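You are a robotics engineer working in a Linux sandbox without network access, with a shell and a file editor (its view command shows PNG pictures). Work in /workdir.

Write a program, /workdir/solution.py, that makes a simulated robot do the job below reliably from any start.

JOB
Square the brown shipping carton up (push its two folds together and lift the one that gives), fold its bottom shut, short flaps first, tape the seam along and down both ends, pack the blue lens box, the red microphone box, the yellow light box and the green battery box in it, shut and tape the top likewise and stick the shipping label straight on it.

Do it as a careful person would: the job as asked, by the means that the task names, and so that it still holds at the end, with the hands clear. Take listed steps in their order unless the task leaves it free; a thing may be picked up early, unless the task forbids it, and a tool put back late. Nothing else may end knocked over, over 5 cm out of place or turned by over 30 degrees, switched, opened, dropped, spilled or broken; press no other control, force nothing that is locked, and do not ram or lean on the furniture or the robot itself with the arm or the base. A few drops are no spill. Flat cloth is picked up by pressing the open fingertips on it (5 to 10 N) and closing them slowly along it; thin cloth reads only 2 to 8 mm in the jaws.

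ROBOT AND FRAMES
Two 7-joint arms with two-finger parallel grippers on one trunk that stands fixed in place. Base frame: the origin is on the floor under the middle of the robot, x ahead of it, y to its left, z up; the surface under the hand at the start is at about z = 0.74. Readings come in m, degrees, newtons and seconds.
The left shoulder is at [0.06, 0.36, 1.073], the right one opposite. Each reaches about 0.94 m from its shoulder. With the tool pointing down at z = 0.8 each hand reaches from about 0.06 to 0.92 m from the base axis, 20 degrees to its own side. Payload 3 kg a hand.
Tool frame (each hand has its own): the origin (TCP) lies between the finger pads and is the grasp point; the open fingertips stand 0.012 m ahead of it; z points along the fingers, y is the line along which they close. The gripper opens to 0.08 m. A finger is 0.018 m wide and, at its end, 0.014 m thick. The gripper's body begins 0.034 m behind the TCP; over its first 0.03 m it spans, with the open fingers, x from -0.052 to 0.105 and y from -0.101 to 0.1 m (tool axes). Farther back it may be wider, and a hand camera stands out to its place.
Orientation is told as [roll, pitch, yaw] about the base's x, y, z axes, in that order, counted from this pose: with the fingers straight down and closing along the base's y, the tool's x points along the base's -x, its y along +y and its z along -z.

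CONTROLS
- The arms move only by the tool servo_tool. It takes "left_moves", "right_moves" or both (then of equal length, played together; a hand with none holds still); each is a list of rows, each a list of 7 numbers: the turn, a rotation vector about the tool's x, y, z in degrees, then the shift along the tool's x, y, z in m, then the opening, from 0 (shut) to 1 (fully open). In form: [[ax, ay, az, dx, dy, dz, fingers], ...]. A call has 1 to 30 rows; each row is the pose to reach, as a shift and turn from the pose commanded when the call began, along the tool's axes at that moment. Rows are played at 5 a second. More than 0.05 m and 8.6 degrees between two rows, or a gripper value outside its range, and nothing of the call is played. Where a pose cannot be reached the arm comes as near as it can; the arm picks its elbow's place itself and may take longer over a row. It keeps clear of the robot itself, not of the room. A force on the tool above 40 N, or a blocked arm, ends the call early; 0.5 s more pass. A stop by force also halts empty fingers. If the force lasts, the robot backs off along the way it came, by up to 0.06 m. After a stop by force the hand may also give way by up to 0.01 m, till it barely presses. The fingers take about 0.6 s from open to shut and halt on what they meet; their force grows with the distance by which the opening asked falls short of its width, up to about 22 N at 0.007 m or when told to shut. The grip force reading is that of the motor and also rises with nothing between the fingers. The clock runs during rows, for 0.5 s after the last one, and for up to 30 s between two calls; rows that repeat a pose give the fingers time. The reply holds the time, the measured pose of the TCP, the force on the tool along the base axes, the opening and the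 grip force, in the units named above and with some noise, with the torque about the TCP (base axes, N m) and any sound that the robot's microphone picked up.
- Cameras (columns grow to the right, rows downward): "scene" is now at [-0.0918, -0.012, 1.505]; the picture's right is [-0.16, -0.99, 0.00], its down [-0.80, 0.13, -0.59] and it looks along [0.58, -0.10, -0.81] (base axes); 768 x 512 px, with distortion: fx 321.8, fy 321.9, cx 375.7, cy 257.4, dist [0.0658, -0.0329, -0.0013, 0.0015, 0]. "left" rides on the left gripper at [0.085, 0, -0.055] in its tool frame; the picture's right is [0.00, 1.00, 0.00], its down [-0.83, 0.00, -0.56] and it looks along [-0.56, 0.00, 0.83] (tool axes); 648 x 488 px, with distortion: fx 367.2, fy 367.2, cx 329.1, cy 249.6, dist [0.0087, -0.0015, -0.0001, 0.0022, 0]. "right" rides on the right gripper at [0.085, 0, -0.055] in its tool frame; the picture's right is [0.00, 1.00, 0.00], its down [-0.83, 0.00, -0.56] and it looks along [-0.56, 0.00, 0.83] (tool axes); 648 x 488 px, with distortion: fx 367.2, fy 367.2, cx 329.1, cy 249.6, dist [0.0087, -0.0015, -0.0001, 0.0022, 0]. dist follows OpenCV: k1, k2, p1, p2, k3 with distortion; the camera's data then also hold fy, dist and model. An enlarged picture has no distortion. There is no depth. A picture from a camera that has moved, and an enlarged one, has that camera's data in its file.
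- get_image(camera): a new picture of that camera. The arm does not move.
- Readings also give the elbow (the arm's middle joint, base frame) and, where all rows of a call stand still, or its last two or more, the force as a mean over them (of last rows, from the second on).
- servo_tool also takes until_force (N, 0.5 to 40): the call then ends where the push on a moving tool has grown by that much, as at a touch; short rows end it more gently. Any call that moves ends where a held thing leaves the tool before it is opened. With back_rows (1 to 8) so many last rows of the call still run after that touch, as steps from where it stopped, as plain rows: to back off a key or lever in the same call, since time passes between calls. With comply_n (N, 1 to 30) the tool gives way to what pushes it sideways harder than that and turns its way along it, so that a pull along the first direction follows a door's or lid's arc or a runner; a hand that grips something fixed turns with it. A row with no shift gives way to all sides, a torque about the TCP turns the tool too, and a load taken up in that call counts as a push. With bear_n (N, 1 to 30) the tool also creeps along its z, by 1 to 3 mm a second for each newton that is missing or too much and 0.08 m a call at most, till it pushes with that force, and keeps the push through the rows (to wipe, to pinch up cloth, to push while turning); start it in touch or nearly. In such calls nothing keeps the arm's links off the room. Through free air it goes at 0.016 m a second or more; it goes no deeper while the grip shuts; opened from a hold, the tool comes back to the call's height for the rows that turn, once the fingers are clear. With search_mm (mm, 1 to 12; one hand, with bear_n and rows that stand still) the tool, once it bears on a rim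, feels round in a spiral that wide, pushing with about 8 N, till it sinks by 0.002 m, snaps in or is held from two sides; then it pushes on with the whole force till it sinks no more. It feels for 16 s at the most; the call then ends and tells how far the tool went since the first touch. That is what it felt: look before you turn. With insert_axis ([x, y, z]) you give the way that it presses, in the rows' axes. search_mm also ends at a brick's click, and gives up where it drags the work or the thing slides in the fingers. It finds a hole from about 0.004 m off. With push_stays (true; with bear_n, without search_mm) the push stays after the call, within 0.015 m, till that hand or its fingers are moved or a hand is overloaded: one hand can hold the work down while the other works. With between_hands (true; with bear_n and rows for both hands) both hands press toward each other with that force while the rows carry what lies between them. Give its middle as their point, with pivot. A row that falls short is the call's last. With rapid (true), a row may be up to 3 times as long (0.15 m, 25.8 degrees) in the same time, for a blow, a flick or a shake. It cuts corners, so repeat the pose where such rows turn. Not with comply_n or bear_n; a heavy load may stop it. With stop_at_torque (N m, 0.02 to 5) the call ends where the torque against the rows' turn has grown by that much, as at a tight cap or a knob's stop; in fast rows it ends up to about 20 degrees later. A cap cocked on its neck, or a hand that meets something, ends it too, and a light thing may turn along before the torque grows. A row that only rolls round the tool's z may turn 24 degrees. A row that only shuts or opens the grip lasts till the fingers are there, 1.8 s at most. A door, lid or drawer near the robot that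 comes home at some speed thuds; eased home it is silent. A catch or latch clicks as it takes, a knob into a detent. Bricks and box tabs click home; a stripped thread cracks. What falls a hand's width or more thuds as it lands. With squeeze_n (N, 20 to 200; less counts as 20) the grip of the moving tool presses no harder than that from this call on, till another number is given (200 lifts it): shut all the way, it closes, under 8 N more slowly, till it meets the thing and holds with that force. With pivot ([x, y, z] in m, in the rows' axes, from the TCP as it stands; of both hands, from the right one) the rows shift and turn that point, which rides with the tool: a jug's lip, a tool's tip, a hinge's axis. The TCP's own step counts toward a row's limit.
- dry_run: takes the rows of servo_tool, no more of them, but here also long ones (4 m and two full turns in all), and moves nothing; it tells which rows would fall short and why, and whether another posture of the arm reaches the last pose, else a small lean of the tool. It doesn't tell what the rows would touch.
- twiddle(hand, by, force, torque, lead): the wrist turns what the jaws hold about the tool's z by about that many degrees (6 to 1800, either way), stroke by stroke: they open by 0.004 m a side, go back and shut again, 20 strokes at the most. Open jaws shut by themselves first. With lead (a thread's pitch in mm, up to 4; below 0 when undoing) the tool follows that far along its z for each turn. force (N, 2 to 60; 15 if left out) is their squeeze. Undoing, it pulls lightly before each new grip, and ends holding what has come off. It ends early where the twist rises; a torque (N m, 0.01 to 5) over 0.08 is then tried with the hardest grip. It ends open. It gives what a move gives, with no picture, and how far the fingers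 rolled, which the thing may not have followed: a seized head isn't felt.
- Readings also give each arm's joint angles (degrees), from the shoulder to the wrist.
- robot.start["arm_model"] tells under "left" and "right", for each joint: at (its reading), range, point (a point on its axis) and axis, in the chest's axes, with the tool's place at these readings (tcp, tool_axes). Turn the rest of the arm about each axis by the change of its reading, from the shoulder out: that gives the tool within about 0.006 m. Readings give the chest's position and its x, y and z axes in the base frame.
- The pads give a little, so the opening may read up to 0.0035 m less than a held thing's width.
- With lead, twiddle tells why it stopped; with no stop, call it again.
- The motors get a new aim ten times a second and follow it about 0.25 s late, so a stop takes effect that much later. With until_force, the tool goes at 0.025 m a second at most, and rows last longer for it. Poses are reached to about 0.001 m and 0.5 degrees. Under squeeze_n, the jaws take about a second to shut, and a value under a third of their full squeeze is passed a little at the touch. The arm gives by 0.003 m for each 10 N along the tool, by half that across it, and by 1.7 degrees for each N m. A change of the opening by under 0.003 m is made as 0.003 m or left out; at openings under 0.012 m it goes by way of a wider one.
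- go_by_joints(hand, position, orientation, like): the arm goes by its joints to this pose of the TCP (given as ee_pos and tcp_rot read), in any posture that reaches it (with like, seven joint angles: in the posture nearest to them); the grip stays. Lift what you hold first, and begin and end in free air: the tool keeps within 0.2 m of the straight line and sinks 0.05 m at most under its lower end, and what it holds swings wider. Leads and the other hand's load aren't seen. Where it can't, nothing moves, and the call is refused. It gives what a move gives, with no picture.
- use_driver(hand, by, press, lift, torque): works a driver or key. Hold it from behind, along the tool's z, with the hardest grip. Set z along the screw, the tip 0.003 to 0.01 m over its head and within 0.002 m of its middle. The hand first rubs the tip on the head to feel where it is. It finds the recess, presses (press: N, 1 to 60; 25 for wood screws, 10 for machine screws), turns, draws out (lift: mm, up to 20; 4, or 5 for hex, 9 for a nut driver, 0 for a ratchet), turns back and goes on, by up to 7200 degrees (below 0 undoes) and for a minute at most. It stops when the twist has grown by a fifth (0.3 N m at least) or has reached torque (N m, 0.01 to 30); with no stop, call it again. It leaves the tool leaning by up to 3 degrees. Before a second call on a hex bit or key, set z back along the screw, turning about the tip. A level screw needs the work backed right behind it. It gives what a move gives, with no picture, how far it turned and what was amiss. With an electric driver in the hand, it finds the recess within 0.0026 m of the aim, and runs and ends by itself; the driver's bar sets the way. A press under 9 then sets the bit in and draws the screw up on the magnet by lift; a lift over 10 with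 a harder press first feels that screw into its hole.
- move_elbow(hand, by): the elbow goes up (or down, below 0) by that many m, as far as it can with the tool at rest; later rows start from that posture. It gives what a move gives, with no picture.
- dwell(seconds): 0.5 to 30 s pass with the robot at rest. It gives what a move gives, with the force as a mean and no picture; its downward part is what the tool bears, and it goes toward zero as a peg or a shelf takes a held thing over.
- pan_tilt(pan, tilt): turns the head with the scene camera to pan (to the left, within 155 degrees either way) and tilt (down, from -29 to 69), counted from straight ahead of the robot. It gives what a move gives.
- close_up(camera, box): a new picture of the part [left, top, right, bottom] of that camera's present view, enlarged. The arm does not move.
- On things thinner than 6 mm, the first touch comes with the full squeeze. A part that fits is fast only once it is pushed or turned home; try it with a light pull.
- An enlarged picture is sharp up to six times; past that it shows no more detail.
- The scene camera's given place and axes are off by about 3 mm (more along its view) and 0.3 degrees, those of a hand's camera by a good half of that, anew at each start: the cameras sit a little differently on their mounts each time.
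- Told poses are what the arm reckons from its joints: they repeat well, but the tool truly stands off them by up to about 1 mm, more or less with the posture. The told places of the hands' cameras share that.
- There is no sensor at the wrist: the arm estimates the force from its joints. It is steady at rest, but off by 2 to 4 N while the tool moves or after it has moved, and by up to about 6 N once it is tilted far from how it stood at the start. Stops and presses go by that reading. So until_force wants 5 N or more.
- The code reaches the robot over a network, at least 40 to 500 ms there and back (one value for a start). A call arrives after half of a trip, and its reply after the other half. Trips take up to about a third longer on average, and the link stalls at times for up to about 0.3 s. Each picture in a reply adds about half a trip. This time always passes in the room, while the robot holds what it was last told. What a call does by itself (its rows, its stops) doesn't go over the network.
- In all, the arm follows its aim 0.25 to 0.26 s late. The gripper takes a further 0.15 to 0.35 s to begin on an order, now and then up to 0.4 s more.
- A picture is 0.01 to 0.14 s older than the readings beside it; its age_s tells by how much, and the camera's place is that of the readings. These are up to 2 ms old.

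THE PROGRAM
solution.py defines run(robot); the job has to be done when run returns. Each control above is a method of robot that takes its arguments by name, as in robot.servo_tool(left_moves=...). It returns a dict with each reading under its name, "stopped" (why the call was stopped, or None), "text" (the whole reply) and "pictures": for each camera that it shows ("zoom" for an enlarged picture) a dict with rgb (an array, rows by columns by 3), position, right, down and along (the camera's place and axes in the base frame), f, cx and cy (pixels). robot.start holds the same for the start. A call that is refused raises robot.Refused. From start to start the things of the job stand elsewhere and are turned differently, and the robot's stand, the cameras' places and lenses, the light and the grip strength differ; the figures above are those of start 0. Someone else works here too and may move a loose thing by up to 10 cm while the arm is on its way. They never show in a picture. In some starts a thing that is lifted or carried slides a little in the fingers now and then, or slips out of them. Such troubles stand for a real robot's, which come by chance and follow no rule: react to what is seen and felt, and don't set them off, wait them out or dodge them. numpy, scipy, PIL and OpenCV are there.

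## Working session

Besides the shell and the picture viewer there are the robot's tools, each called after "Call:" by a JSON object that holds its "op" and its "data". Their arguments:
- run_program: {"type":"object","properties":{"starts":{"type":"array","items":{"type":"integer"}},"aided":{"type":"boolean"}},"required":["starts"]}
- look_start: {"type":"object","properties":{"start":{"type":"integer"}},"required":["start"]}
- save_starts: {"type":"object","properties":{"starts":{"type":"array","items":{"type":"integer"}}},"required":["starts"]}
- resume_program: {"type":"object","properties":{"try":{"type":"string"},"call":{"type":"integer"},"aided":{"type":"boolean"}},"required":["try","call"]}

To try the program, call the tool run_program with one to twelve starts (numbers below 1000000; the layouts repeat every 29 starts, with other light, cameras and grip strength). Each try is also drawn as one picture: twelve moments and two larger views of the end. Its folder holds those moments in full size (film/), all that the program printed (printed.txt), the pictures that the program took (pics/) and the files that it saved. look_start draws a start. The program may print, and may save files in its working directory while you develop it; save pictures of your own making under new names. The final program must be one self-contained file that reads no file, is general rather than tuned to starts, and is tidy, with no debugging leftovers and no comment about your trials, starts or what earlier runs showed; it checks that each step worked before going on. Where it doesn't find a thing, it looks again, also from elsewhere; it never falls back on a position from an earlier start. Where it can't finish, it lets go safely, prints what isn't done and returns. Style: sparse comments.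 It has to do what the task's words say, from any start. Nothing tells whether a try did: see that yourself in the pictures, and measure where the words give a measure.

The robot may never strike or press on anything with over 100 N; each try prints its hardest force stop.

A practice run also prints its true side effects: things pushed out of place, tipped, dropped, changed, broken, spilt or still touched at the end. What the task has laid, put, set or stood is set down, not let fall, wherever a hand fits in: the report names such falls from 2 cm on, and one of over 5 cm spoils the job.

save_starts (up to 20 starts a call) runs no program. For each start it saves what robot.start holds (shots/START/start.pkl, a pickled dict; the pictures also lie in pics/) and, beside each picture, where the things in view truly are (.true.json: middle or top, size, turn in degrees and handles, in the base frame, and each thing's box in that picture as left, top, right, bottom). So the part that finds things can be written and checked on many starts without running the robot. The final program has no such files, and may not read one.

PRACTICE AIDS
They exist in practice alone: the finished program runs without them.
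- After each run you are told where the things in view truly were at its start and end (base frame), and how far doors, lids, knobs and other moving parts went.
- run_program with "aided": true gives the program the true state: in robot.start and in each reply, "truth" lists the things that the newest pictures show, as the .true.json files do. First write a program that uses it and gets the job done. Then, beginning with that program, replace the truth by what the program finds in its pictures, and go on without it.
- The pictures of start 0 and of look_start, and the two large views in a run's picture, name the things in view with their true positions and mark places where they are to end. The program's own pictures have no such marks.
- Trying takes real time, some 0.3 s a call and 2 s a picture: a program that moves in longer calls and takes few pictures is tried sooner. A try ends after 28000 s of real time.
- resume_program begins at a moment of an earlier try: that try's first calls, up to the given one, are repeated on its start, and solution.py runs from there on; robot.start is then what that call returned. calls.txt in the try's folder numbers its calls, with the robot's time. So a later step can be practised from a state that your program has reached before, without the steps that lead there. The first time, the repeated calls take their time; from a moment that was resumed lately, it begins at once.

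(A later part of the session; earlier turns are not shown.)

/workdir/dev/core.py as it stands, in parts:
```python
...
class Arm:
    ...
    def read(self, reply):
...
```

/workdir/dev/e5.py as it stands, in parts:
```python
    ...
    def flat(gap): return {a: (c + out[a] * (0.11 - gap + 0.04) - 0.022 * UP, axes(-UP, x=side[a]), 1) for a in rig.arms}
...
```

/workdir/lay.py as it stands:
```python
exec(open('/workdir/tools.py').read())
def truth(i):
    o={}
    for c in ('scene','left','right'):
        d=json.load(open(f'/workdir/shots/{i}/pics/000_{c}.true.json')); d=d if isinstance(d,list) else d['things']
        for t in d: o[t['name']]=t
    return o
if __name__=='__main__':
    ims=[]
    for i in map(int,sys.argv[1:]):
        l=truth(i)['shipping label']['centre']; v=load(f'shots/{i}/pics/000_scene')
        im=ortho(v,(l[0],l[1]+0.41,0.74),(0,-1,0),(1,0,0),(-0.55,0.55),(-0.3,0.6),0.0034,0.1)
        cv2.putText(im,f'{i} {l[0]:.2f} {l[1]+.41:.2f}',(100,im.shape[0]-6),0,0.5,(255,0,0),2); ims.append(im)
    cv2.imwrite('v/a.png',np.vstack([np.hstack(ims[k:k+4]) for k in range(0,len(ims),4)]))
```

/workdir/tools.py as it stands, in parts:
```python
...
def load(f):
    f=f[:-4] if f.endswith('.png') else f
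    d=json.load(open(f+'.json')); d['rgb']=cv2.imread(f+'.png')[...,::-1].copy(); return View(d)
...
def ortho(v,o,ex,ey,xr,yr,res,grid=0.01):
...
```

View /workdir/v/a.png

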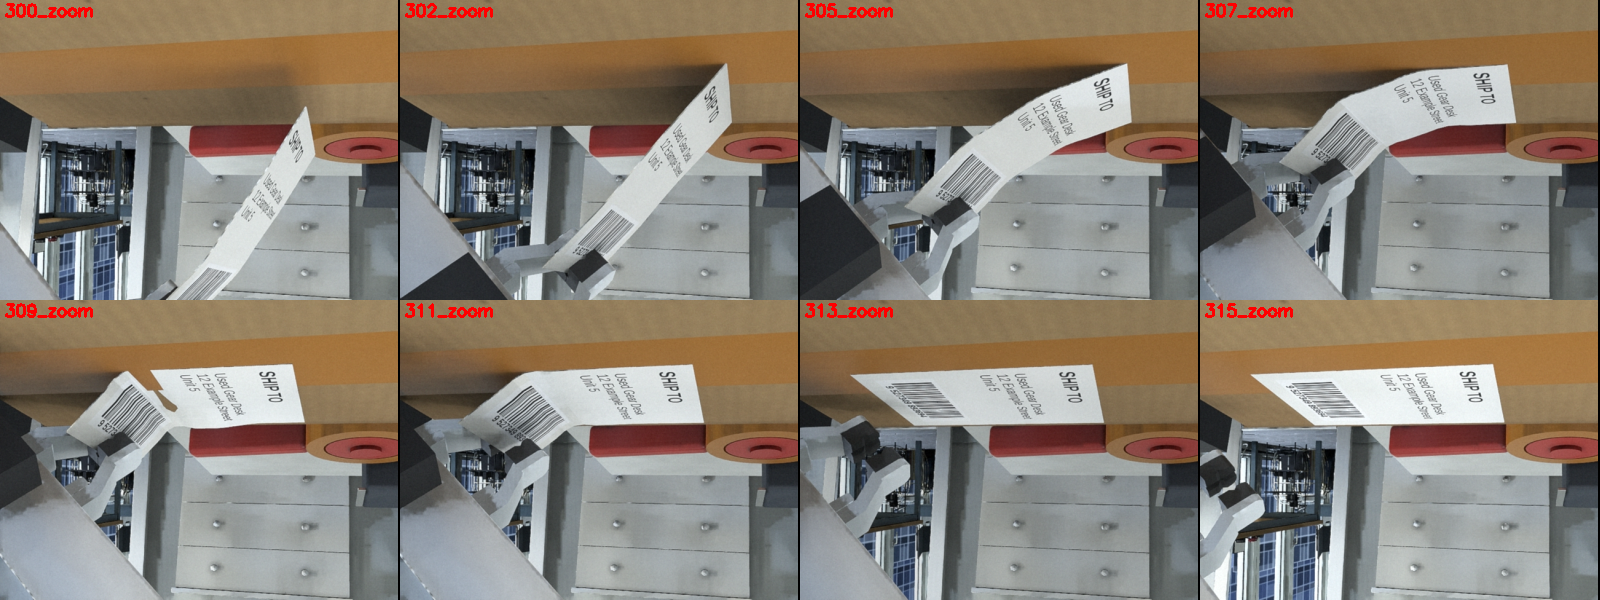

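```bash
cd /workdir
python3 -c "
exec(open('lay.py').read().split('if __name__')[0])
ims=[]
for i in range(30):
    i%=29
    l=truth(i)['shipping label']['centre']; v=load(f'shots/{i}/pics/000_scene')
    im=ortho(v,(l[0],l[1]+0.41,0.74),(0,-1,0),(1,0,0),(-0.55,0.6),(-0.32,0.3),0.0036,0)
    cv2.putText(im,str(i),(4,16),0,0.55,(0,0,255),2); ims.append(im)
cv2.imwrite('v/a.png',np.vstack([np.hstack(ims[k:k+5]) for k in range(0,30,5)]))"
```

```text
(no output)
```

View /workdir/v/a.png

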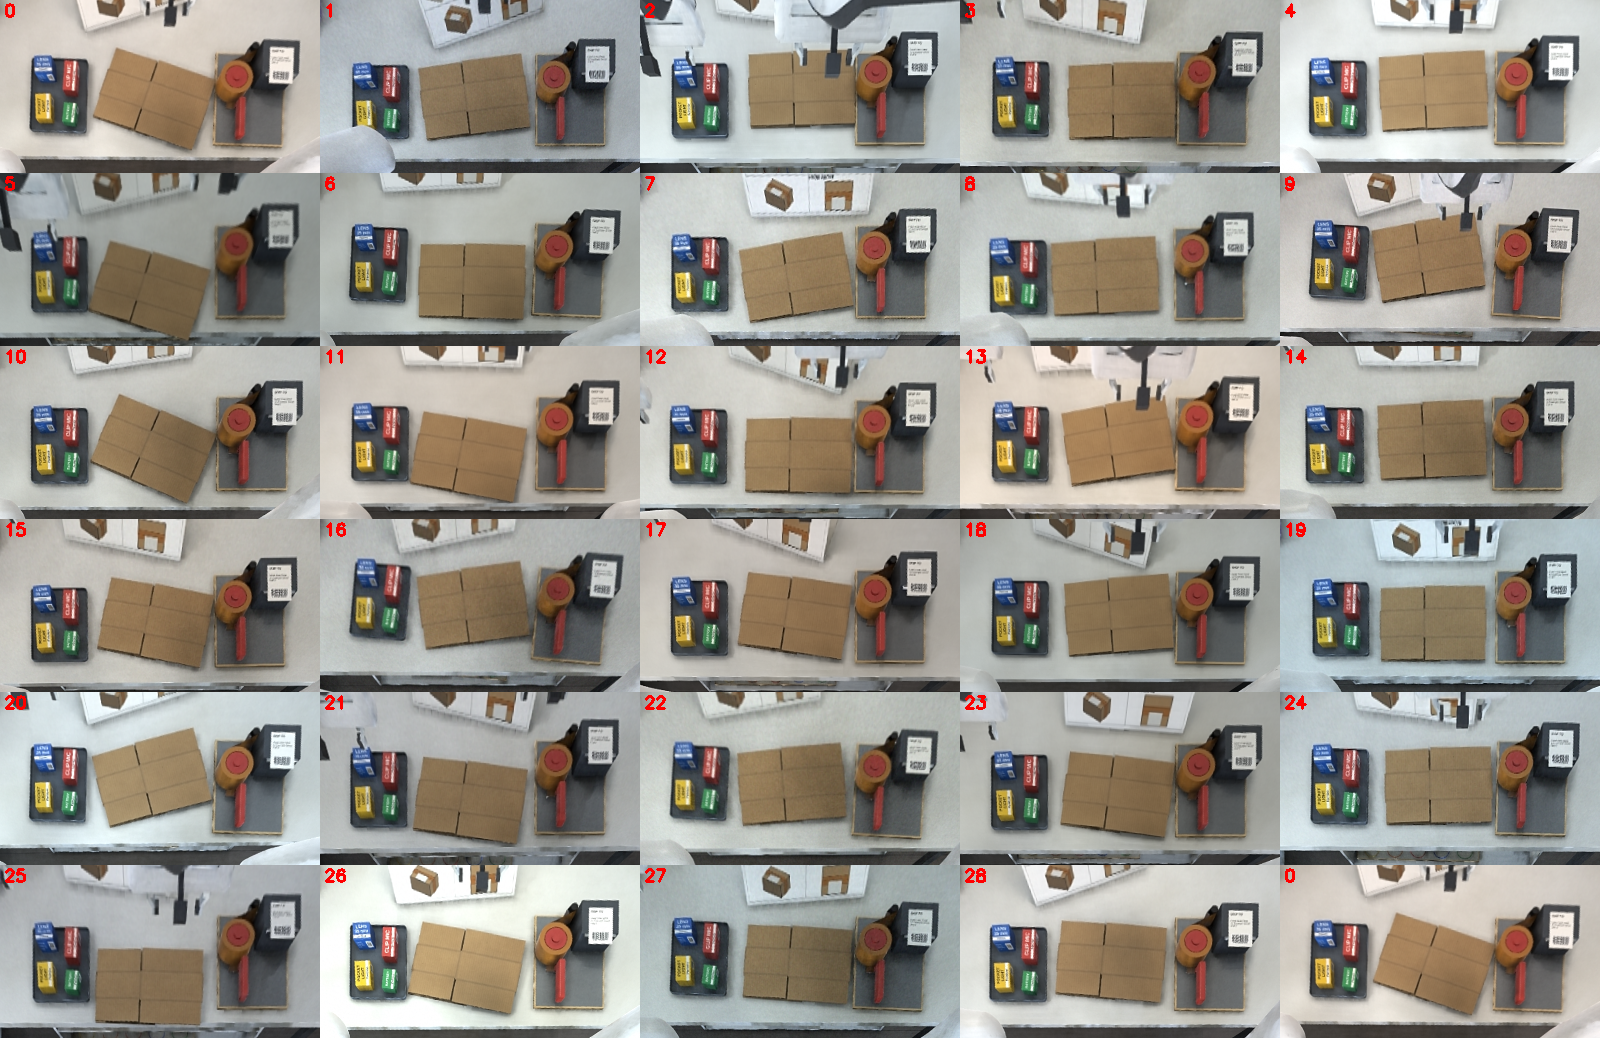

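```bash
cd /workdir && ls && ls dev
```

```text
__pycache__
dev
ik1.py
ik2.py
ik_sw.py
ik_tape.py
ik_tape2.py
ik_tape3.py
lay.py
m1.py
mk.sh
pics
runs
sheet.py
shots
solution.py
start0
t1.py
tools.py
v
box.py
cart.py
core.py
dbg.py
dbg2.txt
dry.py
e1.py
e10.py
e11.py
e12.py
e13.py
e14.py
e15.py
e16.py
e17.py
e2.py
e2_square.py
e3.py
e4.py
e5.py
e6.py
e7.py
e8.py
e9.py
gun.py
kin.py
tb.py
```

```bash
cd /workdir && cat dev/core.py dev/box.py dev/gun.py dev/cart.py dev/tb.py dev/dbg.py
```

```text
import math

import cv2
import numpy as np
from scipy.spatial.transform import Rotation

UP = np.array([0.0, 0.0, 1.0])
DOWN_POSE = np.diag([-1.0, 1.0, -1.0])
CAM_AT = np.array([0.085, 0.0, -0.055])
CAM_ALONG = np.array([-0.562, 0.0, 0.827])


class Failed(Exception):
    pass


def vec(*a):
    return np.array(a, float)


def unit(v):
    v = np.asarray(v, float)
    return v / np.linalg.norm(v)


def turn(axis, deg):
    return Rotation.from_rotvec(unit(axis) * math.radians(deg)).as_matrix()


def rotvec(R):
    return np.degrees(Rotation.from_matrix(R).as_rotvec())


def axes(z, y=None, x=None):
    """Tool orientation from the fingers' direction and one other axis."""
    z = unit(z)
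    if y is None:
        y = np.cross(z, x)
    y = unit(y - np.dot(y, z) * z)
    return np.column_stack([np.cross(y, z), y, z])


def down(yaw=0.0):
    return turn(UP, yaw) @ DOWN_POSE


class Arm:
    def __init__(self, name):
        self.name = name
        self.p = self.R = self.g = None

    def read(self, reply):
        n = self.name
        self.at = np.array(reply[n + "_ee_pos"], float)
        self.rot = Rotation.from_euler("xyz", reply[n + "_tcp_rot"], degrees=True).as_matrix() @ DOWN_POSE
        self.force = np.array(reply[n + "_wrist_force"], float)
        self.torque = np.array(reply[n + "_ft_torque"], float)
        self.width = float(reply[n + "_gripper_width"])
        self.joints = np.array(reply[n + "_joint angles"], float)

    def sync(self):
        self.p, self.R = self.at.copy(), self.rot.copy()


class Rig:
    def __init__(self, robot):
        self.robot = robot
        self.left, self.right = Arm("left"), Arm("right")
        self.arms = (self.left, self.right)
        self.heard = ""
        self.take(robot.start)
        for a in self.arms:
            a.sync()
            a.g = min(1.0, a.width / 0.08)

    def take(self, reply):
        self.reply = reply
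        if "left_ee_pos" in reply:
            for a in self.arms:
                a.read(reply)
        return reply

    def move(self, paths, speed=0.2, spin=40.0, hold=0, **options):
        """Play waypoints (p, R, g; None keeps) for one or both arms; returns why it stopped, or None."""
        arms = list(paths)
        count = max(len(w) for w in paths.values())
        now = {a: (a.p, a.R, a.g) for a in arms}
        rows = {a: [] for a in arms}
        for i in range(count):
            goal, n = {}, 1
            for a in arms:
                w = paths[a][i] if i < len(paths[a]) else ()
                w = tuple(w) + (None,) * (3 - len(w))
                goal[a] = tuple(o if v is None else v for v, o in zip(w, now[a]))
                n = max(n, math.ceil(np.linalg.norm(goal[a][0] - now[a][0]) / (speed * 0.2) - 1e-6),
                        math.ceil(np.linalg.norm(rotvec(goal[a][1] @ now[a][1].T)) / (spin * 0.2) - 1e-6))
            for a in arms:
                (p0, R0, g0), (p1, R1, g1) = now[a], goal[a]
                rv = np.radians(rotvec(R1 @ R0.T))
                for k in range(1, n + 1):
                    t = k / n
                    rows[a].append((p0 + (p1 - p0) * t, Rotation.from_rotvec(rv * t).as_matrix() @ R0, g1))
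                now[a] = goal[a]
        for a in arms:
            rows[a] += [now[a]] * hold
        total = len(rows[arms[0]])
        size = math.ceil(total / math.ceil(total / 30))
        for s in range(0, total, size):
            stopped = self.play({a: rows[a][s:s + size] for a in arms}, options)
            if stopped:
                return stopped
        return None

    def play(self, rows, options):
        args = {}
        for a, part in rows.items():
            args[a.name + "_moves"] = [
                [round(float(v), 5) for v in (*rotvec(a.R.T @ R), *(a.R.T @ (p - a.p)), g)] for p, R, g in part]
        reply = self.take(self.robot.servo_tool(**args, **options))
        self.heard += " ".join(line for line in reply["text"].split("\n") if line.startswith("heard"))
        for a, part in rows.items():
            a.p, a.R, a.g = part[-1]
            if reply["stopped"] or a.name + " hand out of reach" in reply["text"]:
                a.sync()
        return reply["stopped"] or ("out of reach" if "out of reach" in reply["text"] else None)

    def both(self, *poses, **options):
        return self.move({a: [p[a] for p in poses] for a in self.arms}, **options)

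    def go(self, arm, p=None, R=None, g=None, **options):
        return self.move({arm: [(p, R, g)]}, **options)

    def swing(self, arm, p, R, like=None):
        rpy = Rotation.from_matrix(R @ DOWN_POSE).as_euler("xyz", degrees=True)
        args = {} if like is None else {"like": [float(v) for v in like]}
        self.take(self.robot.go_by_joints(hand=arm.name, position=[float(v) for v in p],
                                          orientation=[float(v) for v in rpy], **args))
        arm.sync()

    def picture(self, camera, box=None):
        if box is None:
            return self.take(self.robot.get_image(camera=camera))["pictures"][camera]
        return self.take(self.robot.close_up(camera=camera, box=[int(round(v)) for v in box]))["pictures"]["zoom"]


class View:
    def __init__(self, pic):
        self.rgb = pic["rgb"]
        self.at = np.array(pic["position"], float)
        u, _, vt = np.linalg.svd(np.column_stack([pic["right"], pic["down"], pic["along"]]))
        self.R = u @ vt
        self.K = np.array([[pic["f"], 0, pic["cx"]], [0, pic.get("fy", pic["f"]), pic["cy"]], [0, 0, 1.0]])
        self.dist = np.array(pic.get("dist", np.zeros(5)), float)

    def pixels(self, points):
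        points = np.asarray(points, float)
        c = (points - self.at) @ self.R
        depth = np.maximum(c[..., 2], 1e-6)
        x, y = np.clip(c[..., 0] / depth, -1.6, 1.6), np.clip(c[..., 1] / depth, -1.6, 1.6)
        k1, k2, p1, p2, k3 = self.dist
        r2 = x * x + y * y
        k = 1 + r2 * (k1 + r2 * (k2 + r2 * k3))
        u = x * k + 2 * p1 * x * y + p2 * (r2 + 2 * x * x)
        v = y * k + p1 * (r2 + 2 * y * y) + 2 * p2 * x * y
        return np.stack([u * self.K[0, 0] + self.K[0, 2], v * self.K[1, 1] + self.K[1, 2]], -1)

    def rays(self, pixels):
        n = cv2.undistortPoints(np.asarray(pixels, float).reshape(-1, 1, 2), self.K, self.dist).reshape(-1, 2)
        return np.column_stack([n, np.ones(len(n))]) @ self.R.T

    def on_plane(self, pixels, point, normal=UP):
        d = self.rays(pixels)
        return self.at + d * (np.dot(point - self.at, normal) / (d @ normal))[:, None]

    def sample(self, points, image=None):
        uv = self.pixels(points).astype(np.float32)
        return cv2.remap(self.rgb if image is None else image, uv[..., 0], uv[..., 1], cv2.INTER_LINEAR)


TABLE = 0.74
LENGTH, WIDTH, WALL, FLAP, CARD = 0.22, 0.16, 0.101, 0.08, 0.004
HIGH_RIM, LOW_RIM = TABLE + FLAP + WALL + 0.001, TABLE + WALL + CARD / 2


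def heading(deg):
    return vec(math.cos(math.radians(deg)), math.sin(math.radians(deg)), 0.0)


def leaning(out, tilt, x):
    """A hand whose wrist leans toward out, its camera toward x."""
    return turn(np.cross(UP, out), tilt) @ axes(-UP, x=x)


class Box:
    """The standing carton: the middle of its upper rim, and the seam's heading toward the robot."""

    def __init__(self, at, yaw, rim):
        self.c, self.yaw, self.rim = vec(at[0], at[1], rim), yaw, rim
        self.t = heading(yaw)
        self.n = np.cross(self.t, UP)


def clasp(rig, box, z, push, tilt=50.0, roll=0.0):
    """Both hands' open fingertips on the long walls."""
    poses = {}
    for arm, out in ((rig.left, box.n), (rig.right, -box.n)):
        Q = turn(box.n, roll)
        R, level = Q @ leaning(out, tilt, out), Q @ leaning(out, 90, out)
        edge = vec(0.009 if tilt > 90 else -0.009, 0, 0)
        wall = vec(*box.c[:2], z) + out * (WIDTH / 2 + CARD - push)
        poses[arm] = (wall + level @ edge - R @ (edge + vec(0, 0, 0.012)), R, 1.0)
    return poses


def raised(poses, dz):
    return {a: (p[0] + dz * UP,) + tuple(p[1:]) for a, p in poses.items()}


def on_flap(box, out, long, angle, r, lean, inside=False):
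    """Open fingertips on a flap that is folded inward by angle, r from its crease."""
    a = math.radians(angle)
    hinge = box.c + out * ((WIDTH if long else LENGTH) + CARD) / 2 - (0 if long else CARD) * UP
    along, face = UP * math.cos(a) - out * math.sin(a), out * math.cos(a) + UP * math.sin(a)
    R = leaning(out, lean, out)
    return hinge + r * along + (-0.012 if inside else 0.012) * face - 0.005 * R[:, 2], R, 1.0
def gun_pose(roller, travel, phi, grasp_u=0.06):
    """TCP pose that puts the roller's middle at a point."""
    f = math.radians(phi)
    h = travel * math.cos(f) + UP * math.sin(f); v = -travel * math.sin(f) + UP * math.cos(f)
    return roller + h * (0.236 - grasp_u) + v * 0.0318, axes(np.cross(h, v), y=v)
def gst(rig, tag):
    t = T(rig, 'red tape gun'); R = rig.right
    print(tag, 'e', np.round(1000*(R.at-R.p),1), 'r', np.round(rotvec(R.rot@R.R.T),1), 'F', R.force, 'w', R.width, None if not t else np.round(1000*R.rot.T @ (vec(*t['centre']) - R.at)), rig.reply['stopped'], [l for l in rig.reply['text'].split('\n') if 'sound' in l or 'hear' in l])
def carton(rig):
    t = T(rig, 'brown shipping carton'); a = math.radians(t['yaw'])
    ex = vec(math.cos(a), math.sin(a), 0); w = T(rig, 'back wall')
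    return (vec(*t['centre']) + vec(*w['centre'])) / 2, ex
def tip_pose(c, out, half, alpha, r, R, finger):
    a = math.radians(alpha)
    d, n = -out * math.sin(a) + UP * math.cos(a), out * math.cos(a) + UP * math.sin(a)
    return c + out * half + r * d + 0.012 * n - R @ finger, R
def tbox(rig, rim, pic=True):
    if pic: rig.picture('scene')
    c, ex = carton(rig); y = math.degrees(math.atan2(ex[1], ex[0])) % 180
    y = y + 180 if y < 110 else y
    print('box', c, y); return Box(c, y, rim)
np.set_printoptions(precision=4, suppress=True, linewidth=200)
ALL = False
def T(rig, name):
    for t in rig.reply.get('truth') or []:
        if t['name'] == name or t['name'] == 'brown shipping carton ' + name: return t
def view_pose(target, along, dist, y):
    along = unit(along); y = unit(np.asarray(y, float) - np.dot(y, along) * along)
    C = axes(along, y=y); Ct = axes(CAM_ALONG, y=vec(0, 1, 0))
    R = C @ Ct.T
    return np.asarray(target) - along * dist - R @ CAM_AT, R
def angles(rig):
    out = []
    for t in rig.reply.get('truth') or []:
        n = t['name'].replace('brown shipping carton', 'C')
        if 'now' in t and (abs(t['now']) > 2.5 or ALL) and n not in ('C left wall', 'C right wall'): out.append(''.join(w[0] for w in n.split()[1:]) + '=%.0f' % t['now'])
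        elif n == 'C': out.append('C%s y%.0f t%.0f' % (t['centre'], t['yaw'], t['tilt']))
    return ' '.join(sorted(out))
def st(rig, tag='', arms=None):
    s = '#%d %s ' % (rig.robot._n, tag)
    for a in arms or rig.arms:
        s += '%s%s e%.1f F%s w%.1f ' % (a.name[0].upper(), np.round(a.at, 3).tolist(), 1000 * np.linalg.norm(a.at - a.p), np.round(a.force).astype(int).tolist(), a.width * 1000)
    print(s, angles(rig), (rig.reply.get('stopped') or '')[:70]); extra(rig)
def extra(rig):
    for l in rig.reply['text'].split('\n'):
        if not l.startswith(('left_', 'right_', 'time', 'chest', 'head', 'left joints', 'right joints', 'truth')) and l.strip(): print('   >', l[:300])
```

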